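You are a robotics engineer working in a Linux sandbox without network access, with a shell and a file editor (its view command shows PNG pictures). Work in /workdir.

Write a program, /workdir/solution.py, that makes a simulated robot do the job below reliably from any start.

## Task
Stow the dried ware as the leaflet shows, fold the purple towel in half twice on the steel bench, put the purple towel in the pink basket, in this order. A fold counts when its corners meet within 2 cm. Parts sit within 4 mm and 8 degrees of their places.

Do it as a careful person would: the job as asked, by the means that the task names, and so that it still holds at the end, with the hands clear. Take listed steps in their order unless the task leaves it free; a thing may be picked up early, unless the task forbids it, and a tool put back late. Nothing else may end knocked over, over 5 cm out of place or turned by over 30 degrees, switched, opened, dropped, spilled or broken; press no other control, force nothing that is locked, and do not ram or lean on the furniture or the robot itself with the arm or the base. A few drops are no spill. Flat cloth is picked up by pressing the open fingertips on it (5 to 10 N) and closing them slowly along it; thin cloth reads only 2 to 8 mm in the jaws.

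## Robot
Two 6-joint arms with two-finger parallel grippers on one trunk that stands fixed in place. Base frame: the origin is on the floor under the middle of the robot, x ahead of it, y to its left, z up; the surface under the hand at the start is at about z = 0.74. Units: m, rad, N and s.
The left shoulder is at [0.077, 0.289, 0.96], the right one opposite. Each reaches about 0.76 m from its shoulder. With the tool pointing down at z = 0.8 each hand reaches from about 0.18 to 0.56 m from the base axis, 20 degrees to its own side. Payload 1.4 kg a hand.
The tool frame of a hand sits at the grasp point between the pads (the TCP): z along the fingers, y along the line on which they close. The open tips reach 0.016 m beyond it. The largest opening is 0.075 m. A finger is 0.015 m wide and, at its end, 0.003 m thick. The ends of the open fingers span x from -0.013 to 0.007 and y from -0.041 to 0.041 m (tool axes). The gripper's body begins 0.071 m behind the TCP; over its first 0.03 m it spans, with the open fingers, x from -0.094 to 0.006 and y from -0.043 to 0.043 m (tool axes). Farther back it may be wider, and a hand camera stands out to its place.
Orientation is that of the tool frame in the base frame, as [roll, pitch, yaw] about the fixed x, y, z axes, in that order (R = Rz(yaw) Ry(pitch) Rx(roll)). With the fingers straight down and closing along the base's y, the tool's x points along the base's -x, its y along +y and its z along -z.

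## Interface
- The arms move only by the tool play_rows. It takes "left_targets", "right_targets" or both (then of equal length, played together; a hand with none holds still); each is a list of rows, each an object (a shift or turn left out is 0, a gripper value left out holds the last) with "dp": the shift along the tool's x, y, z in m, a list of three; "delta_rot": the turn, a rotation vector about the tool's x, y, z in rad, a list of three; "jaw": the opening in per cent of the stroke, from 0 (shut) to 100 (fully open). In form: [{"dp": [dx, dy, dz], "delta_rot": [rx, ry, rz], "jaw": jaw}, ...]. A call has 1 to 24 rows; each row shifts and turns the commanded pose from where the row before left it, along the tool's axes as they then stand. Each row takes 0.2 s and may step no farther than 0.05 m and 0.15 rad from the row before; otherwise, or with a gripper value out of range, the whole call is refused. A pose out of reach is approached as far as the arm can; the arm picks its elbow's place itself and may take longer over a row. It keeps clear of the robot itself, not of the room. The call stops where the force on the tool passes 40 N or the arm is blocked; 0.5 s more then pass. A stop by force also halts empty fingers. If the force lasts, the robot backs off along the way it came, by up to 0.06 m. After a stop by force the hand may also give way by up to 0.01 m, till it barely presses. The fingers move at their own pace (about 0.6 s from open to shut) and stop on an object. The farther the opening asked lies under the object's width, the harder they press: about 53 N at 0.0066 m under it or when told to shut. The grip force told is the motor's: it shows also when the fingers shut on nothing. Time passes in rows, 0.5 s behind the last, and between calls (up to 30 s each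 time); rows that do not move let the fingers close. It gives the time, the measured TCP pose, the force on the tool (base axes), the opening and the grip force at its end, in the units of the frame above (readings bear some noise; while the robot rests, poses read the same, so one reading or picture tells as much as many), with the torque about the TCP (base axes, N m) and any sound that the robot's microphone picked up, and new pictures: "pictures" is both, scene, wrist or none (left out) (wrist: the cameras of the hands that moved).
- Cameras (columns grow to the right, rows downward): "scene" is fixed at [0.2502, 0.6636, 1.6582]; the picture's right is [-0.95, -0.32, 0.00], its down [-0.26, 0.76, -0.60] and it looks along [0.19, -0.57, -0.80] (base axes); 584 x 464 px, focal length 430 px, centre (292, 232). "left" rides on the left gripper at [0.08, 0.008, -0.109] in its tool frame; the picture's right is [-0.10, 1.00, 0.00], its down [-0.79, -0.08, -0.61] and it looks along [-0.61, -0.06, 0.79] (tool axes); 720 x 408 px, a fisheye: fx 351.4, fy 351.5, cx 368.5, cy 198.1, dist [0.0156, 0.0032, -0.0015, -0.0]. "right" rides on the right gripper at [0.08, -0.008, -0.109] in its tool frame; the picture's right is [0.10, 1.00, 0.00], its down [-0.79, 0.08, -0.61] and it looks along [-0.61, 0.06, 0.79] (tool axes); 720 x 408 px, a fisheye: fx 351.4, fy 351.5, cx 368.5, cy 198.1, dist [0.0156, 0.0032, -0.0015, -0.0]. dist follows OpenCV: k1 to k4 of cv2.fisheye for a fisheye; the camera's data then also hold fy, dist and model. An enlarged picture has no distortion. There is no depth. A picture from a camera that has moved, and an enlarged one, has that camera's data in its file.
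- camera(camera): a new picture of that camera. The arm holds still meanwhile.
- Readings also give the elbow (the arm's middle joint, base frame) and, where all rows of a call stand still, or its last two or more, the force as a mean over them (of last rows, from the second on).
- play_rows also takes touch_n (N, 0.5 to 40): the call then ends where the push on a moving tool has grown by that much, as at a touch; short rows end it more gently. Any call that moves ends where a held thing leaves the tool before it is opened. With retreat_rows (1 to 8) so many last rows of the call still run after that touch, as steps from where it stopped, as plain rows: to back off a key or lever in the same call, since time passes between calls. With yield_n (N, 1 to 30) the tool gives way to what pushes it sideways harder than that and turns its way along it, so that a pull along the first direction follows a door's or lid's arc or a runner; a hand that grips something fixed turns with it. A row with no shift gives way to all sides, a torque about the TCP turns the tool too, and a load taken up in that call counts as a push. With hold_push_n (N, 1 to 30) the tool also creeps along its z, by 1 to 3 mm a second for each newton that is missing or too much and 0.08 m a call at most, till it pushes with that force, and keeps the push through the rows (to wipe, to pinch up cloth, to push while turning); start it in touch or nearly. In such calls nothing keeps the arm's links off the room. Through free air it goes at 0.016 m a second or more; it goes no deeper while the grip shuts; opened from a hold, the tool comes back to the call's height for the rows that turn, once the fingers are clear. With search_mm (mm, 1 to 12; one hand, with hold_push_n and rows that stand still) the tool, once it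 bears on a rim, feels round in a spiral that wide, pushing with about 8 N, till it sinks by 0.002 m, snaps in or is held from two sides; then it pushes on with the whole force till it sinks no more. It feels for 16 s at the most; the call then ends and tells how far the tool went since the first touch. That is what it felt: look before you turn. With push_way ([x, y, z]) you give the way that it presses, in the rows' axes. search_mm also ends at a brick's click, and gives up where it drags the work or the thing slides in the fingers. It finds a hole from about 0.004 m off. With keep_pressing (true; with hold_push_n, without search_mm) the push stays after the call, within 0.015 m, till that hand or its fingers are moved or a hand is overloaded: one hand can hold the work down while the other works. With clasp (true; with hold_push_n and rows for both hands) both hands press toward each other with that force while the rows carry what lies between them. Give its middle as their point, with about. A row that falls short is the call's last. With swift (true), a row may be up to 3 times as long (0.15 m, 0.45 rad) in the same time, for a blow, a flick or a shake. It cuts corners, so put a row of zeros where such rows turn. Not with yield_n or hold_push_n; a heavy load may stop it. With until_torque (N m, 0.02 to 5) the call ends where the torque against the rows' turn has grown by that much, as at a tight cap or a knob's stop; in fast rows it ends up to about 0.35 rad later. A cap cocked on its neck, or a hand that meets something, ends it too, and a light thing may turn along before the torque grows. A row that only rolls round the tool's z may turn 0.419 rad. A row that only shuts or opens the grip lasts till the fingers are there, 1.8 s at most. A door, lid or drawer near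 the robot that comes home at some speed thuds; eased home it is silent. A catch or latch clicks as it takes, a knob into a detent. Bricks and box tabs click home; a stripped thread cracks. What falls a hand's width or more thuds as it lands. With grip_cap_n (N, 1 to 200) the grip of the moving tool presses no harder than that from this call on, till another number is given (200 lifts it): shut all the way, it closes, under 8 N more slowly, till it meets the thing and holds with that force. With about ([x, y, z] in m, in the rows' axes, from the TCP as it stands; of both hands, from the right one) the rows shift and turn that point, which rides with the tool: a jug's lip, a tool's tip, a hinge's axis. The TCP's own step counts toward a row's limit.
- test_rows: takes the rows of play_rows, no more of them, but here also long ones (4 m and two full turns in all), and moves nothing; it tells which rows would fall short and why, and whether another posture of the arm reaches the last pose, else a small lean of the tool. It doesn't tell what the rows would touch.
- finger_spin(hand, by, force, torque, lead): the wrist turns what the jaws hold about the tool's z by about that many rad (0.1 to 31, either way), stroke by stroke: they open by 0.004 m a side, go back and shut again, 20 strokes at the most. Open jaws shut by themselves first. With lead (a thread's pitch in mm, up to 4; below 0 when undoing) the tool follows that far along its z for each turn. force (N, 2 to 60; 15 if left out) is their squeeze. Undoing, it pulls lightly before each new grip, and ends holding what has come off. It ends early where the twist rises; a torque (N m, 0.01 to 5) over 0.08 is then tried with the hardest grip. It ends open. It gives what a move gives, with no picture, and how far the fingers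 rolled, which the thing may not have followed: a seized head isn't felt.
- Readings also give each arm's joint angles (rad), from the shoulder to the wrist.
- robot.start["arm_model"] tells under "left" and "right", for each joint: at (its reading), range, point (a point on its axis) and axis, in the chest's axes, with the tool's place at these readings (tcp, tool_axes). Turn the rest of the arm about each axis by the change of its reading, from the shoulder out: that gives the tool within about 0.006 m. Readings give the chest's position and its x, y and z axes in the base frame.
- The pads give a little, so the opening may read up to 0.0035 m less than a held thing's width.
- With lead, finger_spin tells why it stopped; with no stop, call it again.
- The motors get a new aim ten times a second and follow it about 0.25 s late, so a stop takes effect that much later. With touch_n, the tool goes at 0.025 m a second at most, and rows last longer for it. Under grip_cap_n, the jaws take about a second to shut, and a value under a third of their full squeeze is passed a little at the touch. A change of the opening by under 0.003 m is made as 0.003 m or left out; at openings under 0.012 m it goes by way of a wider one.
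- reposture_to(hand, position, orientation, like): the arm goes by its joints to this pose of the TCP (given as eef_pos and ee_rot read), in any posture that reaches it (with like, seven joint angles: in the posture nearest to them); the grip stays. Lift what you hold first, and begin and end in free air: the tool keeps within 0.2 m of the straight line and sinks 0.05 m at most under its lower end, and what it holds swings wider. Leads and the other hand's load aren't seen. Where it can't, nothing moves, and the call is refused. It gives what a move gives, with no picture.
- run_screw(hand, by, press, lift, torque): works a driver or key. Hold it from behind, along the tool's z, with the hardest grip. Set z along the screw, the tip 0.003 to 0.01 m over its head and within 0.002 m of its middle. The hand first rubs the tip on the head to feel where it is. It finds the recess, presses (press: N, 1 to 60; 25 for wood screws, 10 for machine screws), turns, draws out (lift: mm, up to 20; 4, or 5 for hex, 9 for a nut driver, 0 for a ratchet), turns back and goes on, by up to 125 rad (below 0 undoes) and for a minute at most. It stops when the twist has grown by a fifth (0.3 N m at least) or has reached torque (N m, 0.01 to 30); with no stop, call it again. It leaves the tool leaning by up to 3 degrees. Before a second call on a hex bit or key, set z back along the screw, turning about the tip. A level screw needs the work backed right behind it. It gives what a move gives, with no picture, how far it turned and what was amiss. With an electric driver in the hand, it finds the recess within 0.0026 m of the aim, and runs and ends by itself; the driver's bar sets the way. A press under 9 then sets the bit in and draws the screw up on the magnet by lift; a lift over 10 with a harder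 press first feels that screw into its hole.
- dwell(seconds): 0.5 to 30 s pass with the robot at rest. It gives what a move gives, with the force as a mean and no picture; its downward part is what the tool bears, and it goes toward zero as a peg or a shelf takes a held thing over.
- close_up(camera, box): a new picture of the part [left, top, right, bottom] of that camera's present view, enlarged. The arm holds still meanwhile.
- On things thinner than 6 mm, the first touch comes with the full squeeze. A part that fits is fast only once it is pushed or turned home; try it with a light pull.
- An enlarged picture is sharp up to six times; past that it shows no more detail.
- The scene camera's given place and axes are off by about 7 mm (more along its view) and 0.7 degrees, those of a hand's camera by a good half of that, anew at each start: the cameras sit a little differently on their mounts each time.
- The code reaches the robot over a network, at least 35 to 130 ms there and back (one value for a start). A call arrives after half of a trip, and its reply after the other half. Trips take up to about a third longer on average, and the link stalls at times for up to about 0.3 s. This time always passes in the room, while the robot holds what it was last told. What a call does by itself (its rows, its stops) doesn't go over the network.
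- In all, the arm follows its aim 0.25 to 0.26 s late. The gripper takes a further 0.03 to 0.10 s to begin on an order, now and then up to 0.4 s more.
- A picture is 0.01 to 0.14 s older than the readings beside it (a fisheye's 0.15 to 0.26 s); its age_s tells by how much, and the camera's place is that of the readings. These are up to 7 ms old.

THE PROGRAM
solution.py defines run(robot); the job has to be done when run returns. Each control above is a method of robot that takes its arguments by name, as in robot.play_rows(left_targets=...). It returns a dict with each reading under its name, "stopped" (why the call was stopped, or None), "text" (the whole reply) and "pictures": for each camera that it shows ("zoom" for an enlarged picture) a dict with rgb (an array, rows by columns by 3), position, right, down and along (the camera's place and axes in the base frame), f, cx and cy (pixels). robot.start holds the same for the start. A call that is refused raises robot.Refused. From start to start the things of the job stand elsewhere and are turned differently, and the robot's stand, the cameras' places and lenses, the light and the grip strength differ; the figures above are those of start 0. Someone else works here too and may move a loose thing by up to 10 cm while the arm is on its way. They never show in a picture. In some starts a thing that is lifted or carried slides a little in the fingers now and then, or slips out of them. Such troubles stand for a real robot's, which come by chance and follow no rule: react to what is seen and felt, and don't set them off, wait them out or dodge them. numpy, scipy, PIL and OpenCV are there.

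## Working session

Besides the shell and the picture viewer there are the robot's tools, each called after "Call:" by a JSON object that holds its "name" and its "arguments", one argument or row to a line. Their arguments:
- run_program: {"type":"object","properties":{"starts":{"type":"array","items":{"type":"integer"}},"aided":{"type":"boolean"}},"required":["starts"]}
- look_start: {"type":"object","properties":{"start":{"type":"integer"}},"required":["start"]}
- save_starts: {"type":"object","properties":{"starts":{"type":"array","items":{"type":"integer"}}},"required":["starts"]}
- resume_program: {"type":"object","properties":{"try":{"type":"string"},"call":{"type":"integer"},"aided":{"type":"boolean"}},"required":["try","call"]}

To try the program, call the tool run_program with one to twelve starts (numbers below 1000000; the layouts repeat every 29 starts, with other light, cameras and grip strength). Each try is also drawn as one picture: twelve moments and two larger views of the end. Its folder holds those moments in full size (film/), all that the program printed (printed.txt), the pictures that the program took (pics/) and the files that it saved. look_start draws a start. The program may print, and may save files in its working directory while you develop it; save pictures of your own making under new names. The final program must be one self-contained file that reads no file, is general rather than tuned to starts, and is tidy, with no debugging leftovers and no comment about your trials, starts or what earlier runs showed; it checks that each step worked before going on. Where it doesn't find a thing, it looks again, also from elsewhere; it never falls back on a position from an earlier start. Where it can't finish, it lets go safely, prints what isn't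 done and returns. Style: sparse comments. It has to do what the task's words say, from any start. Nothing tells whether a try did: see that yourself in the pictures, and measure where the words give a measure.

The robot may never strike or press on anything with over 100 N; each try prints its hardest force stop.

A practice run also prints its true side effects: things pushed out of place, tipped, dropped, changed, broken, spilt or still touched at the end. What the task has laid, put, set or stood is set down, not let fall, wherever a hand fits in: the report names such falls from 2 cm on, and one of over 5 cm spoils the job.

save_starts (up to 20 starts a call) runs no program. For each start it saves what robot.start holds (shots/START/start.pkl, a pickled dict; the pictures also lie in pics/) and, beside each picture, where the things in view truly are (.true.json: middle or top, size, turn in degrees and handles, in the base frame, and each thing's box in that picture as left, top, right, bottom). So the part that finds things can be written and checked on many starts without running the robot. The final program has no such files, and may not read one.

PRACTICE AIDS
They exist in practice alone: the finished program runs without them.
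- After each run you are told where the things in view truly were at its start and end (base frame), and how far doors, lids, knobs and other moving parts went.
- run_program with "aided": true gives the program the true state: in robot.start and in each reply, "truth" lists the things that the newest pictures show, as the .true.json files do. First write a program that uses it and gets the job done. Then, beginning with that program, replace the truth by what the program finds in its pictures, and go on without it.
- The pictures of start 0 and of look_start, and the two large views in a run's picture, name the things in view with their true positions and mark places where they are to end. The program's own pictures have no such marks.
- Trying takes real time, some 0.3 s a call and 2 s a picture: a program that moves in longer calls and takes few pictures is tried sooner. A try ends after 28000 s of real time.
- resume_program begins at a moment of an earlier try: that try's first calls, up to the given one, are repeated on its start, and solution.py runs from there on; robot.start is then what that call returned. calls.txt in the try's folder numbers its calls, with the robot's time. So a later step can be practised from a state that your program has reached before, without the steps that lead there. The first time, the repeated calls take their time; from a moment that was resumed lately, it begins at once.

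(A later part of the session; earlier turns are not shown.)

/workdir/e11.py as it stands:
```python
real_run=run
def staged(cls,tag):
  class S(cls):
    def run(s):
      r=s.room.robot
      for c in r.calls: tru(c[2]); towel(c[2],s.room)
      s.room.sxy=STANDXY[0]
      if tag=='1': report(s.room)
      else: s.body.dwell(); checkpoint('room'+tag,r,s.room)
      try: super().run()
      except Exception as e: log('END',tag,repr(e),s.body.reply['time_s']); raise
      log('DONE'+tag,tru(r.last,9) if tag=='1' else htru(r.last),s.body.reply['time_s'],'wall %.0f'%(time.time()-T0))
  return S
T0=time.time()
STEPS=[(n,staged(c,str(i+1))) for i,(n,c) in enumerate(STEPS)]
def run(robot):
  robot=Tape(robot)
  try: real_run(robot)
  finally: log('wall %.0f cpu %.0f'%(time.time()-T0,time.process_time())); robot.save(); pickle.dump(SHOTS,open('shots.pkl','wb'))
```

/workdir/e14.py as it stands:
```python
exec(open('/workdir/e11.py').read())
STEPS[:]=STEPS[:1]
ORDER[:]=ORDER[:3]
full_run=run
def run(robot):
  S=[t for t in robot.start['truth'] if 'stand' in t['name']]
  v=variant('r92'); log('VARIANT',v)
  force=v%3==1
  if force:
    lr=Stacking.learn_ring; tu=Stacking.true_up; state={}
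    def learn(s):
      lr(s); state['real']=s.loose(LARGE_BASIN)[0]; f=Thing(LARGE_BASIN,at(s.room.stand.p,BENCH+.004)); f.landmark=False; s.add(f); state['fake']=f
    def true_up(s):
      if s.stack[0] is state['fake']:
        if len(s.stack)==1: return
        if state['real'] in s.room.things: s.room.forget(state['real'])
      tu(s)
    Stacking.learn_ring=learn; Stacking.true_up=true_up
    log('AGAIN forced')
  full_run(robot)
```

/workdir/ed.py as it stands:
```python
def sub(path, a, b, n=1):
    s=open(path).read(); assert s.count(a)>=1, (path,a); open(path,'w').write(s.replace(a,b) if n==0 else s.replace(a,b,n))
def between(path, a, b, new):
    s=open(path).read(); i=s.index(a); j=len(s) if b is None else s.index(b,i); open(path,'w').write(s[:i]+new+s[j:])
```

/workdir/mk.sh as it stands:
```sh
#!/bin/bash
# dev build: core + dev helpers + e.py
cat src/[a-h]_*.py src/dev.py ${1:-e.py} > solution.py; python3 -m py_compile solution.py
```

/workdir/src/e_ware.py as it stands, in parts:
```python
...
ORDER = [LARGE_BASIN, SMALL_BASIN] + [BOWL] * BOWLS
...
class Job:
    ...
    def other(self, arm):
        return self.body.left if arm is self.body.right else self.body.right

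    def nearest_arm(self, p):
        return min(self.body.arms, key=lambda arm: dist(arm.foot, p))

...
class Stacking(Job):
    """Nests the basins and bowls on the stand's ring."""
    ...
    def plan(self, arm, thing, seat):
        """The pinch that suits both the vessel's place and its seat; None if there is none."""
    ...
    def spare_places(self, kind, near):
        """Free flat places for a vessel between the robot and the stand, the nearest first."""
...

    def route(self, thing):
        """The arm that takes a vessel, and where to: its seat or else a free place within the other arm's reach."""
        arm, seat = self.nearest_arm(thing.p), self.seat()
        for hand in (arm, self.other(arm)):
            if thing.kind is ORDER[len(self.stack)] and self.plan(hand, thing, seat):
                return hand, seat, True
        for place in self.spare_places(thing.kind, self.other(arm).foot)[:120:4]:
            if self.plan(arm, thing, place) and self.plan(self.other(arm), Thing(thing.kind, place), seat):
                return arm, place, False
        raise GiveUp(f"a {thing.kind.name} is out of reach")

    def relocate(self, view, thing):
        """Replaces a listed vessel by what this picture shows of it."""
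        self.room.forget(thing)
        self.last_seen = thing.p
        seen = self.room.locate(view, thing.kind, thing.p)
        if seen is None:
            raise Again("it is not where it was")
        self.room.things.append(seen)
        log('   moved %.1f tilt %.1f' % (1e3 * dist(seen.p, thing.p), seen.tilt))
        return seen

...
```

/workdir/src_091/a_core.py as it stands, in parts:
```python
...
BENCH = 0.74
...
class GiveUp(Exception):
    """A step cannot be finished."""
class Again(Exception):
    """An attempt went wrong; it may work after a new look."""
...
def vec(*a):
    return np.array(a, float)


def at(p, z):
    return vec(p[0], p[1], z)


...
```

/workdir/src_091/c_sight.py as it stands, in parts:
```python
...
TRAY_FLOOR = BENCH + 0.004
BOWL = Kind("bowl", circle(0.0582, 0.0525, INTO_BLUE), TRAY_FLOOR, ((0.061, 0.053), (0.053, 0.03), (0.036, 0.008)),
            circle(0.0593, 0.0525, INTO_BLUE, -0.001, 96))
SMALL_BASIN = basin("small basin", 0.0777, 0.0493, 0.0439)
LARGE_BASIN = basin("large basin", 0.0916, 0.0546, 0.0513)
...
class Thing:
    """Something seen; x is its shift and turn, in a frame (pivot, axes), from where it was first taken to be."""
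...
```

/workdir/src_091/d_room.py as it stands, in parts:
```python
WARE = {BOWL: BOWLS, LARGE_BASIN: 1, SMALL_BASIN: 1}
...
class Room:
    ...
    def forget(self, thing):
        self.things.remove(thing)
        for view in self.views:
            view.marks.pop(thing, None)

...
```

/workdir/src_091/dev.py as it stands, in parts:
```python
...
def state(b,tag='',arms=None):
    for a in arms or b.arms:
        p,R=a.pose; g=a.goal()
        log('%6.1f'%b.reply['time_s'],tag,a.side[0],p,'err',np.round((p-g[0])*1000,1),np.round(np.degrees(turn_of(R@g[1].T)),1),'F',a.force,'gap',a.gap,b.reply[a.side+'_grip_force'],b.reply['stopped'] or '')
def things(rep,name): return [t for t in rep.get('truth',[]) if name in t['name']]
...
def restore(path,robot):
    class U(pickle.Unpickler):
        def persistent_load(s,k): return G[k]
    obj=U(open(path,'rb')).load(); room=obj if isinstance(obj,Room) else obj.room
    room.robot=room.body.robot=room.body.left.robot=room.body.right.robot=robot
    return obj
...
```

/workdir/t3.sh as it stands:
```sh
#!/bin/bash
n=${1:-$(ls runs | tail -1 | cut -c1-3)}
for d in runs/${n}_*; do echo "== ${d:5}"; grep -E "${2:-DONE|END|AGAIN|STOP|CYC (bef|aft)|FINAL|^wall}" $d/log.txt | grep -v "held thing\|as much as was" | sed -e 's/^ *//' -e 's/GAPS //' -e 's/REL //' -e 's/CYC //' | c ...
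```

```bash
cd /workdir; ./t3.sh 092; sed -n 5,50p runs/092_start210/log.txt | cut -c1-170; sed -n 5,50p runs/092_start182/log.txt | cut -c1-170
```

```text
== 092_start130
DONE1 L(-1 1 8|0,2) S(0 -2 13|1,4) B(-1 -1 17|1,1) 195.4 wall 239
wall 242 cpu 20
== 092_start132
AGAIN forced
AGAIN the large basin is not under the small one
END 1 GiveUp('a small basin is out of reach') 106.0
wall 155 cpu 24
== 092_start170
DONE1 L(-1 0 8|0,4) S(1 -1 12|0,4) B(1 -1 17|0,0) 224.4 wall 268
wall 271 cpu 22
== 092_start173
DONE1 L(0 -1 8|0,2) S(-2 -1 12|0,2) B(-2 -2 17|0,-0) 213.4 wall 253
wall 256 cpu 24
== 092_start177
DONE1 L(-1 0 8|0,2) S(-1 -1 12|0,2) B(-1 2 17|0,2) 246.5 wall 304
wall 307 cpu 24
== 092_start182
AGAIN forced
AGAIN the large basin is not under the small one
END 1 GiveUp('a small basin is out of reach') 109.0
wall 137 cpu 20
== 092_start189
AGAIN forced
AGAIN the large basin is not under the small one
END 1 GiveUp('a small basin is out of reach') 110.8
wall 158 cpu 22
== 092_start199
DONE1 L(-1 0 8|0,-0) S(-1 -2 12|0,2) B(-4 -2 17|0,2) 234.3 wall 273
wall 276 cpu 23
== 092_start210
DONE1 L(0 0 8|0,6) S(-1 0 12|0,4) B(-4 1 17|0,-0) 205.5 wall 251
wall 254 cpu 21
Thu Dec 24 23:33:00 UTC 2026
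[('bowl', 232, 312), ('bowl', 343, 211), ('bowl', 453, 109), ('bowl', 232, 110), ('bowl', 454, 311), ('bowl', 230, -666), ('small basin', 255, -493), ('large basin', 412,
plan large basin right (np.float64(70.0), 1, 0) 53.7
   moved 0.3 tilt 0.5
   moved 3.5 tilt 0.7
   miss [ 2.7 -0.4  2.4]
   in hand yawerr 2.0 [0.33] [-2.1  0.6 -0.2] [ 1.5  1.6 -0. ] tilt 1.5 0.0085
   in hand yawerr 2.0 [0.27] [-0.4 -0.1  0.9] [-0.1 -0.1  0.2] tilt 0.6 0.0085
   in hand yawerr 2.4 [0.22] [-0.1  0.6  0.6] [ 0.5  0.1 -0.9] tilt 0.5 0.0085
   in hand yawerr 2.2 [0.21] [-0.2 -0.3  0.6] [-0.1 -0.1  0.4] tilt 0.2 0.0085
   near  [-0.4 -0.5 10. ] [-0.6 -0.1  0.8] L(0 -2 9|1,2)
   open  [ 0.4 -1.3 12.1] [ 0.8  1.5 -0.6] L(0 -2 8|0,2)
   back  away [ 0.99 -0.17] [ 3.4  3.  -1.5] L(0 -2 8|0,2)
   measure l 0.23 [-0.3 -1.9] z 8.5 tilt 0.3 L(0 -2 8|0,2) bts
plan small basin right (np.float64(50.0), 1, 0) 90.7
   moved 0.8 tilt 0.5
   moved 3.1 tilt 0.5
   miss [-0.2  0.6  0.2]
   in hand yawerr -0.0 [0.33] [-0.9  1.4 -1.5] [ 1.9  0.4 -0.5] tilt 2.6 0.0081
   in hand yawerr -0.5 [0.29] [0.1 0.4 0.8] [ 0.6 -0.5 -0.8] tilt 0.1 0.0081
   in hand yawerr -1.0 [0.23] [ 0.5 -0.9  0.7] [-1.  -2.3 -0.2] tilt 2.5 0.0081
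   in hand yawerr -2.3 [0.23] [ 0.6  0.9 -0.1] [ 0.6 -0.3 -0.9] tilt 0.9 0.0081
   near  [ 6.1 -2.3 14.9] [-1.1  0.3  2.2] L(-1 -3 8|1,1) S(6 -4 16|0,-2)
   open  [ 6.  -1.4 14.8] [2.7 2.2 2.3] L(-1 0 12|5,5) S(7 0 20|4,2)
   back  away [ 0.99 -0.17] [ 1.6 -0.6  0.1] L(-3 0 9|1,5) S(2 2 13|1,2)
   measure s 0.23 [0.9 3.8] z 12.7 tilt 0.9 L(-3 0 8|1,5) S(1 2 13|1,2) bts
   measure s 0.30 [0.4 4. ] z 13.3 tilt 1.0 L(-3 0 8|1,5) S(1 2 13|1,2) bs
   measure l 0.31 [-2.6  1.9] z 8.8 tilt 0.6 L(-3 0 8|1,5) S(1 2 13|1,2) bs
   nudge right [0.58 0.82 0.  ] x0.0 28.0
   nudged [-1.9 -0.4 -0.3] [3.3 2.5 0.2] L(-3 0 8|1,5) S(-1 -1 13|1,4)
   measure s 0.30 [-1.9  1.3] z 12.4 tilt 0.1 L(-3 0 8|1,5) S(-1 -1 13|1,4) bs
   measure l 0.31 [-2.8  2.9] z 7.9 tilt 0.8 L(-3 0 8|1,5) S(-1 -1 13|1,4) bs
   nudge left [-0.83  0.56 -0.  ] x0.0 28.0
   nudged [-0.5  0.9 -0.9] [-4.2  2.5  0.5] L(0 0 8|0,6) S(1 -1 12|0,4)
   measure s 0.25 [ 1.1 -1.7] z 12.3 tilt 0.5 L(0 0 8|0,6) S(1 -1 12|0,4) bbbts
   measure l 0.26 [0.9 0.7] z 7.8 tilt 1.3 L(0 0 8|0,6) S(1 -1 12|0,4) bbbts
plan bowl left (np.float64(78.75), 1, 0) 172.8
   moved 1.4 tilt 0.4
   moved 1.8 tilt 0.5
   miss [ 0.4 -0.7 -0.6]
   in hand yawerr -0.3 [0.74] [-0.9 -0.8 -2.2] [ 1.3 -0.3 -0.2] tilt 2.1 0.0027
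   in hand yawerr 0.1 [0.77] [ 0.   0.1 -0.6] [-0.1 -0.1  0.1] tilt 0.7 0.0027
   in hand yawerr 0.3 [0.76] [ 0.   0.1 -0.2] [-0. -0.  0.] tilt 0.6 0.0027
   near  [-1.2  1.  14.4] [ 4.9 -1.9 -1.8] S(1 -1 12|0,4) B(-3 0 17|0,-0)
   open  [ 0.7 -0.9 17.6] [ 5.4 -3.5  0.2] S(-1 0 12|0,4) B(-4 1 17|0,-0)
   back  away [ 0.87 -0.5 ] [ 4.4 -2.9 -0.2] S(-1 0 12|0,4) B(-4 1 17|0,-0)
   measure b 0.67 [-4.6  1.5] z 14.8 tilt 0.5 L(0 0 8|0,6) S(-1 0 12|0,4) B(-4 1 17|0,-0) bbts
l:fbbbbbts r:fblsts l:fbbbbbts r:fblst l:fbbbbts r:fblst l:fbbbbsts r:fblsts l:fbbblstts r:fbbbltts
[('bowl', 457, 210), ('bowl', 346, 310), ('bowl', 235, 411), ('bowl', 236, 209), ('bowl', 456, 412), ('bowl', 240, -567), ('large basin', 422, -530), ('small basin', 264,
plan small basin right (np.float64(70.0), 1, 0) 52.2
   moved 0.9 tilt 0.0
   moved 2.8 tilt 0.7
   miss [-0.4 -0.3  1.2]
   in hand yawerr 3.0 [0.32] [-1.7 -0.3 -1.6] [ 3.1 -0.1 -1.3] tilt 3.5 0.0084
   in hand yawerr 2.4 [0.29] [-0.6  0.6  1. ] [ 0.7  0.4 -0.2] tilt 0.1 0.0084
   in hand yawerr 2.2 [0.31] [0.2 0.2 0.9] [ 0.2 -0.3 -0.5] tilt 0.5 0.0084
   in hand yawerr 3.0 [0.28] [-0.4  0.1 -0.1] [0.  0.3 0.3] tilt 0.9 0.0084
   near  [ 5.9  0.7 15. ] [-1.7 -1.9 -1.2] S(3 -2 13|1,2)
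   open  [ 4.8 -0.1 13.4] [ 2.4  3.7 -0.7] S(3 -2 8|1,2)
   back  away [0.98 0.19] [ 3.8  4.4 -1.1] S(3 -3 8|0,4)
   measure s 0.28 [ 2.  -2.7] z 9.7 tilt 0.7 S(3 -3 8|0,4) ts
   measure s 0.32 [ 3.1 -2.9] z 8.3 tilt 0.5 S(3 -3 8|0,4) bs
   measure l 0.00 [ 4.3 -0.2] z 2.9 tilt 1.2 S(3 -3 8|0,4) bs
   measure s 0.23 [ 2.6 -1.8] z 7.1 tilt 0.4 S(3 -3 8|0,4) bbbts
   measure l 0.09 [ 5.2 -4.5] z 3.2 tilt 1.0 S(3 -3 8|0,4) bbbts
   AGAIN the large basin is not under the small one
END 1 GiveUp('a small basin is out of reach') 109.0
wall 137 cpu 20
```

```bash
cd /workdir && cat > t106.py <<'E'
import pickle,glob,re,sys,os,numpy as np,time
os.chdir('/workdir/v')
src=''.join(open(f).read() for f in sorted(glob.glob('/workdir/src/[a-h]_*.py')))+open('/workdir/src/dev.py').read()
exec(src)
for d in sorted(glob.glob('/workdir/runs/090*'))[:12]:
    room=restore(d+'/room2.ck',None); S=room.stand.p
    st=Stacking(room)
    room.things=[t for t in room.things if t.kind not in WARE]
    for x,y in ((-245,391),(-356,492),(-356,290),(-134,492),(-134,290),(-355,-487)): room.things.append(Thing(BOWL,at(S+vec(x,y-124,0)/1e3,TRAY_FLOOR)))
    s=Thing(SMALL_BASIN,at(S,BENCH+.008)); room.things.append(s)
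    arm=st.nearest_arm(s.p); t=time.time()
    pl=st.spare_places(SMALL_BASIN,st.other(arm).foot)
    try: r=st.route(s); r=r[0].side,((r[1]-S)*1e3).round(),r[2]
    except GiveUp as e: r=e
    print(d[-8:],S[:2].round(2),arm.side,len(pl),[((p-S)[:2]*1e3).round().tolist() for p in pl[:120:20]],r,'%.1f'%(time.time()-t))
E
python3 t106.py
```

```text
start182 [0.59 0.05] left 62 [[-322.0, -420.0], [-222.0, -440.0], [-182.0, -480.0], [-242.0, 40.0]] a small basin is out of reach 5.7
start189 [0.6  0.05] left 65 [[-326.0, -420.0], [-206.0, -280.0], [-166.0, -440.0], [-146.0, -180.0]] a small basin is out of reach 6.6
start191 [0.58 0.04] left 64 [[-315.0, -420.0], [-215.0, -440.0], [-175.0, -220.0], [-135.0, -500.0]] a small basin is out of reach 7.3
start192 [ 0.6  -0.06] right 63 [[-331.0, 0.0], [-191.0, -300.0], [-171.0, -420.0], [-191.0, -500.0]] a small basin is out of reach 9.4
start193 [0.58 0.04] left 58 [[-311.0, -420.0], [-211.0, -420.0], [-191.0, -500.0]] a small basin is out of reach 6.3
start194 [ 0.59 -0.06] right 58 [[-324.0, 0.0], [-304.0, -420.0], [-224.0, -460.0]] a small basin is out of reach 9.0
start195 [ 0.65 -0.  ] right 64 [[-338.0, 0.0], [-338.0, -420.0], [-238.0, -460.0], [-178.0, -500.0]] a small basin is out of reach 9.6
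start196 [ 0.59 -0.06] right 59 [[-323.0, 0.0], [-283.0, -420.0], [-223.0, -460.0]] a small basin is out of reach 8.6
start197 [ 0.59 -0.01] right 64 [[-319.0, 0.0], [-179.0, -300.0], [-199.0, -440.0], [-139.0, -480.0]] a small basin is out of reach 9.1
start198 [0.65 0.04] left 67 [[-359.0, -420.0], [-219.0, -300.0], [-199.0, -500.0], [-139.0, -440.0]] a small basin is out of reach 4.1
start199 [ 0.65 -0.  ] right 65 [[-339.0, 0.0], [-159.0, -300.0], [-199.0, -440.0], [-159.0, -480.0]] a small basin is out of reach 9.8
start200 [ 0.64 -0.01] right 66 [[-328.0, 0.0], [-208.0, -300.0], [-188.0, -420.0], [-168.0, -480.0]] a small basin is out of reach 10.9
```

```bash
cd /workdir && python3 - <<'E'
from ed import *
f='src/e_ware.py'
between(f,'    def route(self, thing):','    def relocate(','''    def route(self, thing):
        """The arm that takes a vessel, and where to: its seat or, if that is too far or not yet its turn, a free place."""
        arm, seat, due = self.nearest_arm(thing.p), self.seat(), thing.kind is ORDER[len(self.stack)]
        hands = arm, self.other(arm)
        for hand in hands:
            if due and self.plan(hand, thing, seat):
                return hand, seat, True
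        for first, second in [hands] if due else zip(hands, hands):
            for place in self.spare_places(thing.kind, second.foot)[:120:4]:
                if self.plan(first, thing, place) and self.plan(second, Thing(thing.kind, place), seat):
                    return first, place, False
        raise GiveUp(f"a {thing.kind.name} is out of reach")

''')
sub('e14.py',"        if state['real'] in s.room.things: s.room.forget(state['real'])\n","")
sub('e14.py',"force=v%3==1","force=v%3!=1")
sub('e14.py',"'r92'","'r93'")
E
python3 t106.py | sed 's/\[\[.*\]\]//'; ./mk.sh e14.py
```

```text
start182 [0.59 0.05] left 62  a small basin is out of reach 16.5
start189 [0.6  0.05] left 65  a small basin is out of reach 17.4
start191 [0.58 0.04] left 64  a small basin is out of reach 15.9
start192 [ 0.6  -0.06] right 63  a small basin is out of reach 14.0
start193 [0.58 0.04] left 58  a small basin is out of reach 15.0
start194 [ 0.59 -0.06] right 58  a small basin is out of reach 12.7
start195 [ 0.65 -0.  ] right 64  a small basin is out of reach 14.8
start196 [ 0.59 -0.06] right 59  a small basin is out of reach 13.2
start197 [ 0.59 -0.01] right 64  a small basin is out of reach 15.5
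start198 [0.65 0.04] left 67  a small basin is out of reach 15.8
start199 [ 0.65 -0.  ] right 65  a small basin is out of reach 14.6
start200 [ 0.64 -0.01] right 66  a small basin is out of reach 16.1
```

```bash
cd /workdir && python3 - <<'E'
from ed import *
f='src/e_ware.py'
sub(f,"if self.plan(first, thing, place) and self.plan(second, Thing(thing.kind, place), seat):","if self.plan(first, thing, place) and (not due or self.plan(second, Thing(thing.kind, place), seat)):")
E
python3 t106.py | sed 's/\[\[.*\]\]//'; ./mk.sh e14.py
```

```text
start182 [0.59 0.05] left 62  ('left', array([-322.,    0.,    0.]), False) 0.5
start189 [0.6  0.05] left 65  ('left', array([-326.,    0.,    0.]), False) 0.5
start191 [0.58 0.04] left 64  ('left', array([-315.,    0.,   -0.]), False) 0.4
start192 [ 0.6  -0.06] right 63  ('right', array([-331., -420.,    4.]), False) 0.7
start193 [0.58 0.04] left 58  ('left', array([-251.,   40.,    0.]), False) 0.7
start194 [ 0.59 -0.06] right 58  ('right', array([-324., -420.,    4.]), False) 0.7
start195 [ 0.65 -0.  ] right 64  ('right', array([-338., -420.,    4.]), False) 0.7
start196 [ 0.59 -0.06] right 59  ('right', array([-323., -420.,    4.]), False) 0.5
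start197 [ 0.59 -0.01] right 64  ('right', array([-319., -420.,    4.]), False) 0.5
start198 [0.65 0.04] left 67  ('left', array([-319.,    0.,    0.]), False) 0.5
start199 [ 0.65 -0.  ] right 65  ('right', array([-339., -420.,    4.]), False) 0.6
start200 [ 0.64 -0.01] right 66  ('right', array([-348., -420.,    4.]), False) 0.6
```

```bash
cd /workdir && python3 - <<'E'
from ed import *
sub('e14.py',"force=v%3!=1","force=v%3==0")
sub('e14.py',"  full_run(robot)","""  else:
    ih=Stacking.in_hand; cnt={}
    def in_hand(s,arm,view,held):
      cnt[held[0]]=cnt.get(held[0],0)+1
      if held[0] is (SMALL_BASIN if v%3==1 else LARGE_BASIN) and cnt[held[0]]==2: raise Again('staged '+held[0].name)
      return ih(s,arm,view,held)
    Stacking.in_hand=in_hand
  full_run(robot)""")
sub('e14.py',"ORDER[:]=ORDER[:3]","ORDER[:]=ORDER[:2]")
E
./mk.sh e14.py
```

```text
(no output)
```

Call:
{"name": "run_program", "arguments": {
  "starts": [210,182,189,199,170,173,177,198,132],
  "aided": true
}}

```text
start 210: the program ran to its end; ended at 210 s after 130 calls; force stops 0; side effects: none; picture: runs/093_start210/film.png
truly, at the start (base frame, m): ware stand middle [0.595, -0.181, 0.881], turned -90.0 degrees; large nesting basin middle [0.422, -0.632, 0.773], turned -90.0 degrees; small nesting basin middle [0.265, -0.495, 0.77], turned -90.0 degrees; blue-rimmed rice bowl middle [0.35, 0.21, 0.771], turned -90.0 degrees; blue-rimmed rice bowl middle [0.239, 0.311, 0.771], turned -90.0 degrees; blue-rimmed rice bowl middle [0.239, 0.109, 0.771], turned -90.0 degrees; blue-rimmed rice bowl middle [0.461, 0.311, 0.771], turned -90.0 degrees; blue-rimmed rice bowl middle [0.461, 0.109, 0.771], turned -90.0 degrees; blue-rimmed rice bowl middle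 [0.24, -0.668, 0.771], turned -90.0 degrees; short ladle middle [0.579, -0.57, 0.753], turned -90.0 degrees; short ladle middle [0.635, -0.61, 0.753], turned 90.0 degrees; short ladle middle [0.691, -0.57, 0.753], turned -90.0 degrees; purple towel middle [0.312, -0.188, 0.755], its own corners [[0.365, -0.228, 0.741], [0.337, -0.132, 0.741], [0.228, -0.096, 0.742], [0.27, -0.344, 0.745]], 45% lying open; steel bench top [0.57, -0.38, 0.74], turned -90.0 degrees; ware basket top [0.621, 0.184, 0.744], turned -90.0 degrees; blue draining tray middle [0.35, -0.57, 0.745], turned -90.0 degrees
truly, at the end (base frame, m): ware stand middle [0.595, -0.181, 0.881], turned -90.0 degrees; large nesting basin middle [0.595, -0.056, 0.777], turned 25.0 degrees; small nesting basin middle [0.597, -0.057, 0.778], turned 25.0 degrees; blue-rimmed rice bowl middle [0.35, 0.21, 0.771], turned -90.0 degrees; blue-rimmed rice bowl middle [0.239, 0.311, 0.771], turned -90.0 degrees; blue-rimmed rice bowl middle [0.239, 0.109, 0.771], turned -90.0 degrees; blue-rimmed rice bowl middle [0.461, 0.311, 0.771], turned -90.0 degrees; blue-rimmed rice bowl middle [0.461, 0.109, 0.771], turned -90.0 degrees; blue-rimmed rice bowl middle [0.24, -0.668, 0.771], turned -90.0 degrees; short ladle middle [0.579, -0.57, 0.753], turned -90.0 degrees; short ladle middle [0.635, -0.61, 0.753], turned 90.0 degrees; short ladle middle [0.691, -0.57, 0.753], turned -90.0 degrees; purple towel middle [0.312, -0.188, 0.755], its own corners [[0.365, -0.228, 0.741], [0.337, -0.132, 0.741], [0.228, -0.096, 0.742], [0.27, -0.344, 0.745]], 45% lying open; steel bench top [0.57, -0.38, 0.74], turned -90.0 degrees; ware basket top [0.621, 0.184, 0.744], turned -90.0 degrees; blue draining tray middle [0.35,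 0.21, 0.745], turned -90.0 degrees
Done: the ware is stowed, and the towel lies folded in the basket.

start 182: the program ran to its end; ended at 242 s after 157 calls; force stops 0; side effects: none; picture: runs/093_start182/film.png
truly, at the start (base frame, m): ware stand middle [0.595, -0.08, 0.881], turned -90.0 degrees; large nesting basin middle [0.422, -0.532, 0.773], turned -90.0 degrees; small nesting basin middle [0.265, -0.395, 0.77], turned -90.0 degrees; blue-rimmed rice bowl middle [0.35, 0.31, 0.771], turned -90.0 degrees; blue-rimmed rice bowl middle [0.239, 0.411, 0.771], turned -90.0 degrees; blue-rimmed rice bowl middle [0.239, 0.209, 0.771], turned -90.0 degrees; blue-rimmed rice bowl middle [0.461, 0.411, 0.771], turned -90.0 degrees; blue-rimmed rice bowl middle [0.461, 0.209, 0.771], turned -90.0 degrees; blue-rimmed rice bowl middle [0.24, -0.568, 0.771], turned -90.0 degrees; short ladle middle [0.579, -0.47, 0.753], turned -90.0 degrees; short ladle middle [0.635, -0.51, 0.753], turned 90.0 degrees; short ladle middle [0.691, -0.469, 0.753], turned -90.0 degrees; purple towel middle [0.312, -0.087, 0.755], its own corners [[0.365, -0.127, 0.741], [0.337, -0.032, 0.741], [0.228, 0.004, 0.742], [0.27, -0.244, 0.745]], 45% lying open; steel bench top [0.57, -0.28, 0.74], turned -90.0 degrees; ware basket top [0.621, 0.284, 0.744], turned -90.0 degrees; blue draining tray middle [0.35, -0.47, 0.745], turned -90.0 degrees
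truly, at the end (base frame, m): ware stand middle [0.595, -0.08, 0.881], turned -90.0 degrees; large nesting basin middle [0.595, 0.044, 0.777], turned 25.0 degrees; small nesting basin middle [0.596, 0.042, 0.778], turned 24.0 degrees; blue-rimmed rice bowl middle [0.35, 0.31, 0.771], turned -90.0 degrees; blue-rimmed rice bowl middle [0.239, 0.411, 0.771], turned -90.0 degrees; blue-rimmed rice bowl middle [0.239, 0.209, 0.771], turned -90.0 degrees; blue-rimmed rice bowl middle [0.461, 0.411, 0.771], turned -90.0 degrees; blue-rimmed rice bowl middle [0.461, 0.209, 0.771], turned -90.0 degrees; blue-rimmed rice bowl middle [0.24, -0.568, 0.771], turned -90.0 degrees; short ladle middle [0.579, -0.47, 0.753], turned -90.0 degrees; short ladle middle [0.635, -0.51, 0.753], turned 90.0 degrees; short ladle middle [0.691, -0.469, 0.753], turned -90.0 degrees; purple towel middle [0.312, -0.087, 0.755], its own corners [[0.365, -0.127, 0.741], [0.337, -0.032, 0.741], [0.228, 0.004, 0.742], [0.27, -0.244, 0.745]], 45% lying open; steel bench top [0.57, -0.28, 0.74], turned -90.0 degrees; ware basket top [0.621, 0.284, 0.744], turned -90.0 degrees; blue draining tray middle [0.35, 0.31, 0.745], turned -90.0 degrees
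Done: the ware is stowed, and the towel lies folded in the basket.

start 189: the program ran to its end; ended at 289 s after 171 calls; force stops 0; side effects: none; picture: runs/093_start189/film.png
truly, at the start (base frame, m): ware stand middle [0.595, -0.081, 0.881], turned -90.0 degrees; large nesting basin middle [0.422, -0.532, 0.773], turned -90.0 degrees; small nesting basin middle [0.265, -0.395, 0.77], turned -90.0 degrees; blue-rimmed rice bowl middle [0.35, 0.31, 0.771], turned -90.0 degrees; blue-rimmed rice bowl middle [0.239, 0.411, 0.771], turned -90.0 degrees; blue-rimmed rice bowl middle [0.239, 0.209, 0.771], turned -90.0 degrees; blue-rimmed rice bowl middle [0.461, 0.411, 0.771], turned -90.0 degrees; blue-rimmed rice bowl middle [0.461, 0.209, 0.771], turned -90.0 degrees; blue-rimmed rice bowl middle [0.24, -0.568, 0.771], turned -90.0 degrees; short ladle middle [0.579, -0.47, 0.753], turned -90.0 degrees; short ladle middle [0.635, -0.51, 0.753], turned 90.0 degrees; short ladle middle [0.691, -0.47, 0.753], turned -90.0 degrees; purple towel middle [0.312, -0.088, 0.755], its own corners [[0.365, -0.128, 0.741], [0.337, -0.032, 0.741], [0.228, 0.004, 0.742], [0.27, -0.244, 0.745]], 45% lying open; steel bench top [0.57, -0.28, 0.74], turned -90.0 degrees; ware basket top [0.625, 0.272, 0.744], turned -89.0 degrees; blue draining tray middle [0.35, -0.47, 0.745], turned -90.0 degrees
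truly, at the end (base frame, m): ware stand middle [0.595, -0.081, 0.881], turned -90.0 degrees; large nesting basin middle [0.596, 0.045, 0.777], turned 23.0 degrees; small nesting basin middle [0.592, 0.042, 0.779], turned 32.0 degrees; blue-rimmed rice bowl middle [0.35, 0.31, 0.771], turned -90.0 degrees; blue-rimmed rice bowl middle [0.239, 0.411, 0.771], turned -90.0 degrees; blue-rimmed rice bowl middle [0.239, 0.209, 0.771], turned -90.0 degrees; blue-rimmed rice bowl middle [0.461, 0.411, 0.771], turned -90.0 degrees; blue-rimmed rice bowl middle [0.461, 0.209, 0.771], turned -90.0 degrees; blue-rimmed rice bowl middle [0.24, -0.568, 0.771], turned -90.0 degrees; short ladle middle [0.579, -0.47, 0.753], turned -90.0 degrees; short ladle middle [0.635, -0.51, 0.753], turned 90.0 degrees; short ladle middle [0.691, -0.47, 0.753], turned -90.0 degrees; purple towel middle [0.312, -0.088, 0.755], its own corners [[0.365, -0.128, 0.741], [0.337, -0.032, 0.741], [0.228, 0.004, 0.742], [0.27, -0.244, 0.745]], 45% lying open; steel bench top [0.57, -0.28, 0.74], turned -90.0 degrees; ware basket top [0.625, 0.272, 0.744], turned -89.0 degrees; blue draining tray middle [0.35, 0.31, 0.745], turned -90.0 degrees
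Done: the ware is stowed, and the towel lies folded in the basket.

start 199: the program ran to its end; ended at 243 s after 149 calls; force stops 0; side effects: none; picture: runs/093_start199/film.png
truly, at the start (base frame, m): ware stand middle [0.645, -0.13, 0.881], turned -90.0 degrees; large nesting basin middle [0.472, -0.582, 0.773], turned -90.0 degrees; small nesting basin middle [0.315, -0.445, 0.77], turned -90.0 degrees; blue-rimmed rice bowl middle [0.4, 0.26, 0.771], turned -90.0 degrees; blue-rimmed rice bowl middle [0.289, 0.361, 0.771], turned -90.0 degrees; blue-rimmed rice bowl middle [0.289, 0.159, 0.771], turned -90.0 degrees; blue-rimmed rice bowl middle [0.511, 0.361, 0.771], turned -90.0 degrees; blue-rimmed rice bowl middle [0.511, 0.159, 0.771], turned -90.0 degrees; blue-rimmed rice bowl middle [0.29, -0.618, 0.771], turned -90.0 degrees; short ladle middle [0.629, -0.519, 0.753], turned -90.0 degrees; short ladle middle [0.685, -0.56, 0.753], turned 90.0 degrees; short ladle middle [0.741, -0.519, 0.753], turned -90.0 degrees; purple towel middle [0.362, -0.137, 0.755], its own corners [[0.415, -0.177, 0.741], [0.387, -0.081, 0.741], [0.278, -0.046, 0.742], [0.32, -0.294, 0.745]], 45% lying open; steel bench top [0.62, -0.33, 0.74], turned -90.0 degrees; ware basket top [0.671, 0.234, 0.744], turned -90.0 degrees; blue draining tray middle [0.4, 0.26, 0.745], turned -90.0 degrees
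truly, at the end (base frame, m): ware stand middle [0.645, -0.13, 0.881], turned -90.0 degrees; large nesting basin middle [0.643, -0.006, 0.777], turned 23.0 degrees; small nesting basin middle [0.644, -0.006, 0.778], turned 58.0 degrees; blue-rimmed rice bowl middle [0.4, 0.26, 0.771], turned -90.0 degrees; blue-rimmed rice bowl middle [0.289, 0.361, 0.771], turned -90.0 degrees; blue-rimmed rice bowl middle [0.289, 0.159, 0.771], turned -90.0 degrees; blue-rimmed rice bowl middle [0.511, 0.361, 0.771], turned -90.0 degrees; blue-rimmed rice bowl middle [0.511, 0.159, 0.771], turned -90.0 degrees; blue-rimmed rice bowl middle [0.29, -0.618, 0.771], turned -90.0 degrees; short ladle middle [0.629, -0.519, 0.753], turned -90.0 degrees; short ladle middle [0.685, -0.56, 0.753], turned 90.0 degrees; short ladle middle [0.741, -0.519, 0.753], turned -90.0 degrees; purple towel middle [0.362, -0.137, 0.755], its own corners [[0.415, -0.177, 0.741], [0.387, -0.081, 0.741], [0.278, -0.046, 0.742], [0.32, -0.294, 0.745]], 45% lying open; steel bench top [0.62, -0.33, 0.74], turned -90.0 degrees; ware basket top [0.671, 0.234, 0.744], turned -90.0 degrees; blue draining tray middle [0.4, 0.26, 0.745], turned -90.0 degrees
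Done: the ware is stowed, and the towel lies folded in the basket.

start 170: the program ran to its end; ended at 230 s after 138 calls; force stops 0; side effects: none; picture: runs/093_start170/film.png
truly, at the start (base frame, m): ware stand middle [0.645, -0.131, 0.881], turned -90.0 degrees; large nesting basin middle [0.472, -0.582, 0.773], turned -90.0 degrees; small nesting basin middle [0.315, -0.445, 0.77], turned -90.0 degrees; blue-rimmed rice bowl middle [0.4, 0.26, 0.771], turned -90.0 degrees; blue-rimmed rice bowl middle [0.289, 0.361, 0.771], turned -90.0 degrees; blue-rimmed rice bowl middle [0.289, 0.159, 0.771], turned -90.0 degrees; blue-rimmed rice bowl middle [0.511, 0.361, 0.771], turned -90.0 degrees; blue-rimmed rice bowl middle [0.511, 0.159, 0.771], turned -90.0 degrees; blue-rimmed rice bowl middle [0.29, -0.618, 0.771], turned -90.0 degrees; short ladle middle [0.629, -0.52, 0.753], turned -90.0 degrees; short ladle middle [0.685, -0.56, 0.753], turned 90.0 degrees; short ladle middle [0.741, -0.52, 0.753], turned -90.0 degrees; purple towel middle [0.362, -0.138, 0.755], its own corners [[0.415, -0.178, 0.741], [0.387, -0.082, 0.741], [0.278, -0.046, 0.742], [0.32, -0.294, 0.745]], 45% lying open; steel bench top [0.62, -0.33, 0.74], turned -90.0 degrees; ware basket top [0.671, 0.234, 0.744], turned -90.0 degrees; blue draining tray middle [0.4, -0.52, 0.745], turned -90.0 degrees
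truly, at the end (base frame, m): ware stand middle [0.645, -0.131, 0.881], turned -90.0 degrees; large nesting basin middle [0.645, -0.006, 0.777], turned 25.0 degrees; small nesting basin middle [0.645, -0.007, 0.778], turned 37.0 degrees; blue-rimmed rice bowl middle [0.4, 0.26, 0.771], turned -90.0 degrees; blue-rimmed rice bowl middle [0.289, 0.361, 0.771], turned -90.0 degrees; blue-rimmed rice bowl middle [0.289, 0.159, 0.771], turned -90.0 degrees; blue-rimmed rice bowl middle [0.511, 0.361, 0.771], turned -90.0 degrees; blue-rimmed rice bowl middle [0.511, 0.159, 0.771], turned -90.0 degrees; blue-rimmed rice bowl middle [0.29, -0.618, 0.771], turned -90.0 degrees; short ladle middle [0.629, -0.52, 0.753], turned -90.0 degrees; short ladle middle [0.685, -0.56, 0.753], turned 90.0 degrees; short ladle middle [0.741, -0.52, 0.753], turned -90.0 degrees; purple towel middle [0.362, -0.138, 0.755], its own corners [[0.415, -0.178, 0.741], [0.387, -0.082, 0.741], [0.278, -0.046, 0.742], [0.32, -0.294, 0.745]], 45% lying open; steel bench top [0.62, -0.33, 0.74], turned -90.0 degrees; ware basket top [0.671, 0.234, 0.744], turned -90.0 degrees; blue draining tray middle [0.4, 0.26, 0.745], turned -90.0 degrees
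Done: the ware is stowed, and the towel lies folded in the basket.

start 173: the program ran to its end; ended at 221 s after 130 calls; force stops 0; side effects: none; picture: runs/093_start173/film.png
truly, at the start (base frame, m): ware stand middle [0.645, -0.08, 0.881], turned -90.0 degrees; large nesting basin middle [0.472, -0.532, 0.773], turned -90.0 degrees; small nesting basin middle [0.315, -0.395, 0.77], turned -90.0 degrees; blue-rimmed rice bowl middle [0.4, 0.31, 0.771], turned -90.0 degrees; blue-rimmed rice bowl middle [0.289, 0.411, 0.771], turned -90.0 degrees; blue-rimmed rice bowl middle [0.289, 0.209, 0.771], turned -90.0 degrees; blue-rimmed rice bowl middle [0.511, 0.411, 0.771], turned -90.0 degrees; blue-rimmed rice bowl middle [0.511, 0.209, 0.771], turned -90.0 degrees; blue-rimmed rice bowl middle [0.29, -0.568, 0.771], turned -90.0 degrees; short ladle middle [0.635, -0.469, 0.753], turned -89.0 degrees; short ladle middle [0.691, -0.509, 0.753], turned 91.0 degrees; short ladle middle [0.747, -0.468, 0.753], turned -89.0 degrees; purple towel middle [0.362, -0.087, 0.755], its own corners [[0.415, -0.127, 0.741], [0.387, -0.031, 0.741], [0.278, 0.004, 0.742], [0.32, -0.244, 0.745]], 45% lying open; steel bench top [0.62, -0.28, 0.74], turned -90.0 degrees; ware basket top [0.671, 0.284, 0.744], turned -90.0 degrees; blue draining tray middle [0.4, 0.31, 0.745], turned -90.0 degrees
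truly, at the end (base frame, m): ware stand middle [0.645, -0.08, 0.881], turned -90.0 degrees; large nesting basin middle [0.645, 0.043, 0.777], turned 22.0 degrees; small nesting basin middle [0.645, 0.045, 0.778], turned 59.0 degrees; blue-rimmed rice bowl middle [0.4, 0.31, 0.771], turned -90.0 degrees; blue-rimmed rice bowl middle [0.289, 0.411, 0.771], turned -90.0 degrees; blue-rimmed rice bowl middle [0.289, 0.209, 0.771], turned -90.0 degrees; blue-rimmed rice bowl middle [0.511, 0.411, 0.771], turned -90.0 degrees; blue-rimmed rice bowl middle [0.511, 0.209, 0.771], turned -90.0 degrees; blue-rimmed rice bowl middle [0.29, -0.568, 0.771], turned -90.0 degrees; short ladle middle [0.635, -0.469, 0.753], turned -89.0 degrees; short ladle middle [0.691, -0.509, 0.753], turned 91.0 degrees; short ladle middle [0.747, -0.468, 0.753], turned -89.0 degrees; purple towel middle [0.362, -0.087, 0.755], its own corners [[0.415, -0.127, 0.741], [0.387, -0.031, 0.741], [0.278, 0.004, 0.742], [0.32, -0.244, 0.745]], 45% lying open; steel bench top [0.62, -0.28, 0.74], turned -90.0 degrees; ware basket top [0.671, 0.284, 0.744], turned -90.0 degrees; blue draining tray middle [0.4, 0.31, 0.745], turned -90.0 degrees
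Done: the ware is stowed, and the towel lies folded in the basket.

start 177: the program ran to its end; ended at 229 s after 141 calls; force stops 0; side effects: none; picture: runs/093_start177/film.png
truly, at the start (base frame, m): ware stand middle [0.645, -0.081, 0.881], turned -90.0 degrees; large nesting basin middle [0.472, -0.532, 0.773], turned -90.0 degrees; small nesting basin middle [0.315, -0.395, 0.77], turned -90.0 degrees; blue-rimmed rice bowl middle [0.4, 0.31, 0.771], turned -90.0 degrees; blue-rimmed rice bowl middle [0.289, 0.411, 0.771], turned -90.0 degrees; blue-rimmed rice bowl middle [0.289, 0.209, 0.771], turned -90.0 degrees; blue-rimmed rice bowl middle [0.511, 0.411, 0.771], turned -90.0 degrees; blue-rimmed rice bowl middle [0.511, 0.209, 0.771], turned -90.0 degrees; blue-rimmed rice bowl middle [0.29, -0.568, 0.771], turned -90.0 degrees; short ladle middle [0.634, -0.463, 0.753], turned -91.0 degrees; short ladle middle [0.689, -0.505, 0.753], turned 89.0 degrees; short ladle middle [0.746, -0.465, 0.753], turned -91.0 degrees; purple towel middle [0.362, -0.088, 0.755], its own corners [[0.415, -0.128, 0.741], [0.387, -0.032, 0.741], [0.278, 0.004, 0.742], [0.32, -0.244, 0.745]], 45% lying open; steel bench top [0.62, -0.28, 0.74], turned -90.0 degrees; ware basket top [0.671, 0.284, 0.744], turned -90.0 degrees; blue draining tray middle [0.4, 0.31, 0.745], turned -90.0 degrees
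truly, at the end (base frame, m): ware stand middle [0.645, -0.081, 0.881], turned -90.0 degrees; large nesting basin middle [0.643, 0.044, 0.777], turned 23.0 degrees; small nesting basin middle [0.644, 0.044, 0.778], turned 58.0 degrees; blue-rimmed rice bowl middle [0.4, 0.31, 0.771], turned -90.0 degrees; blue-rimmed rice bowl middle [0.289, 0.411, 0.771], turned -90.0 degrees; blue-rimmed rice bowl middle [0.289, 0.209, 0.771], turned -90.0 degrees; blue-rimmed rice bowl middle [0.511, 0.411, 0.771], turned -90.0 degrees; blue-rimmed rice bowl middle [0.511, 0.209, 0.771], turned -90.0 degrees; blue-rimmed rice bowl middle [0.29, -0.568, 0.771], turned -90.0 degrees; short ladle middle [0.634, -0.463, 0.753], turned -91.0 degrees; short ladle middle [0.689, -0.505, 0.753], turned 89.0 degrees; short ladle middle [0.746, -0.465, 0.753], turned -91.0 degrees; purple towel middle [0.362, -0.088, 0.755], its own corners [[0.415, -0.128, 0.741], [0.387, -0.032, 0.741], [0.278, 0.004, 0.742], [0.32, -0.244, 0.745]], 45% lying open; steel bench top [0.62, -0.28, 0.74], turned -90.0 degrees; ware basket top [0.671, 0.284, 0.744], turned -90.0 degrees; blue draining tray middle [0.4, 0.31, 0.745], turned -90.0 degrees
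Done: the ware is stowed, and the towel lies folded in the basket.

start 198: the program ran to its end; ended at 207 s after 124 calls; force stops 0; side effects: none; picture: runs/093_start198/film.png
truly, at the start (base frame, m): ware stand middle [0.645, -0.081, 0.881], turned -90.0 degrees; large nesting basin middle [0.472, -0.532, 0.773], turned -90.0 degrees; small nesting basin middle [0.315, -0.395, 0.77], turned -90.0 degrees; blue-rimmed rice bowl middle [0.4, 0.31, 0.771], turned -90.0 degrees; blue-rimmed rice bowl middle [0.289, 0.411, 0.771], turned -90.0 degrees; blue-rimmed rice bowl middle [0.289, 0.209, 0.771], turned -90.0 degrees; blue-rimmed rice bowl middle [0.511, 0.411, 0.771], turned -90.0 degrees; blue-rimmed rice bowl middle [0.511, 0.209, 0.771], turned -90.0 degrees; blue-rimmed rice bowl middle [0.29, -0.568, 0.771], turned -90.0 degrees; short ladle middle [0.639, -0.465, 0.753], turned -91.0 degrees; short ladle middle [0.694, -0.507, 0.753], turned 89.0 degrees; short ladle middle [0.751, -0.467, 0.753], turned -91.0 degrees; purple towel middle [0.362, -0.088, 0.755], its own corners [[0.415, -0.128, 0.741], [0.387, -0.032, 0.741], [0.278, 0.004, 0.742], [0.32, -0.244, 0.745]], 45% lying open; steel bench top [0.62, -0.28, 0.74], turned -90.0 degrees; ware basket top [0.678, 0.276, 0.744], turned -89.0 degrees; blue draining tray middle [0.4, -0.47, 0.745], turned -90.0 degrees
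truly, at the end (base frame, m): ware stand middle [0.645, -0.081, 0.881], turned -90.0 degrees; large nesting basin middle [0.644, 0.044, 0.777], turned 55.0 degrees; small nesting basin middle [0.644, 0.043, 0.778], turned 48.0 degrees; blue-rimmed rice bowl middle [0.4, 0.31, 0.771], turned -90.0 degrees; blue-rimmed rice bowl middle [0.289, 0.411, 0.771], turned -90.0 degrees; blue-rimmed rice bowl middle [0.289, 0.209, 0.771], turned -90.0 degrees; blue-rimmed rice bowl middle [0.511, 0.411, 0.771], turned -90.0 degrees; blue-rimmed rice bowl middle [0.511, 0.209, 0.771], turned -90.0 degrees; blue-rimmed rice bowl middle [0.29, -0.568, 0.771], turned -90.0 degrees; short ladle middle [0.639, -0.465, 0.753], turned -91.0 degrees; short ladle middle [0.694, -0.507, 0.753], turned 89.0 degrees; short ladle middle [0.751, -0.467, 0.753], turned -91.0 degrees; purple towel middle [0.362, -0.088, 0.755], its own corners [[0.415, -0.128, 0.741], [0.387, -0.032, 0.741], [0.278, 0.004, 0.742], [0.32, -0.244, 0.745]], 45% lying open; steel bench top [0.62, -0.28, 0.74], turned -90.0 degrees; ware basket top [0.678, 0.276, 0.744], turned -89.0 degrees; blue draining tray middle [0.4, 0.31, 0.745], turned -90.0 degrees
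Done: the ware is stowed, and the towel lies folded in the basket.

start 132: the program ran to its end; ended at 233 s after 138 calls; force stops 0; side effects: none; picture: runs/093_start132/film.png
truly, at the start (base frame, m): ware stand middle [0.595, -0.181, 0.881], turned -90.0 degrees; large nesting basin middle [0.422, -0.632, 0.773], turned -90.0 degrees; small nesting basin middle [0.265, -0.495, 0.77], turned -90.0 degrees; blue-rimmed rice bowl middle [0.35, 0.21, 0.771], turned -90.0 degrees; blue-rimmed rice bowl middle [0.239, 0.311, 0.771], turned -90.0 degrees; blue-rimmed rice bowl middle [0.239, 0.109, 0.771], turned -90.0 degrees; blue-rimmed rice bowl middle [0.461, 0.311, 0.771], turned -90.0 degrees; blue-rimmed rice bowl middle [0.461, 0.109, 0.771], turned -90.0 degrees; blue-rimmed rice bowl middle [0.24, -0.668, 0.771], turned -90.0 degrees; short ladle middle [0.579, -0.57, 0.753], turned -90.0 degrees; short ladle middle [0.635, -0.61, 0.753], turned 90.0 degrees; short ladle middle [0.691, -0.57, 0.753], turned -90.0 degrees; purple towel middle [0.312, -0.188, 0.755], its own corners [[0.365, -0.228, 0.741], [0.337, -0.132, 0.741], [0.228, -0.096, 0.742], [0.27, -0.344, 0.745]], 45% lying open; steel bench top [0.57, -0.38, 0.74], turned -90.0 degrees; ware basket top [0.638, 0.169, 0.744], turned -88.0 degrees; blue draining tray middle [0.35, -0.57, 0.745], turned -90.0 degrees
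truly, at the end (base frame, m): ware stand middle [0.595, -0.181, 0.881], turned -90.0 degrees; large nesting basin middle [0.594, -0.056, 0.777], turned 24.0 degrees; small nesting basin middle [0.594, -0.056, 0.778], turned 25.0 degrees; blue-rimmed rice bowl middle [0.35, 0.21, 0.771], turned -90.0 degrees; blue-rimmed rice bowl middle [0.239, 0.311, 0.771], turned -90.0 degrees; blue-rimmed rice bowl middle [0.239, 0.109, 0.771], turned -90.0 degrees; blue-rimmed rice bowl middle [0.461, 0.311, 0.771], turned -90.0 degrees; blue-rimmed rice bowl middle [0.461, 0.109, 0.771], turned -90.0 degrees; blue-rimmed rice bowl middle [0.24, -0.668, 0.771], turned -90.0 degrees; short ladle middle [0.579, -0.57, 0.753], turned -90.0 degrees; short ladle middle [0.635, -0.61, 0.753], turned 90.0 degrees; short ladle middle [0.691, -0.57, 0.753], turned -90.0 degrees; purple towel middle [0.312, -0.188, 0.755], its own corners [[0.365, -0.228, 0.741], [0.337, -0.132, 0.741], [0.228, -0.096, 0.742], [0.27, -0.344, 0.745]], 45% lying open; steel bench top [0.57, -0.38, 0.74], turned -90.0 degrees; ware basket top [0.638, 0.169, 0.744], turned -88.0 degrees; blue draining tray middle [0.35, 0.21, 0.745], turned -90.0 degrees
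Done: the ware is stowed, and the towel lies folded in the basket.
```

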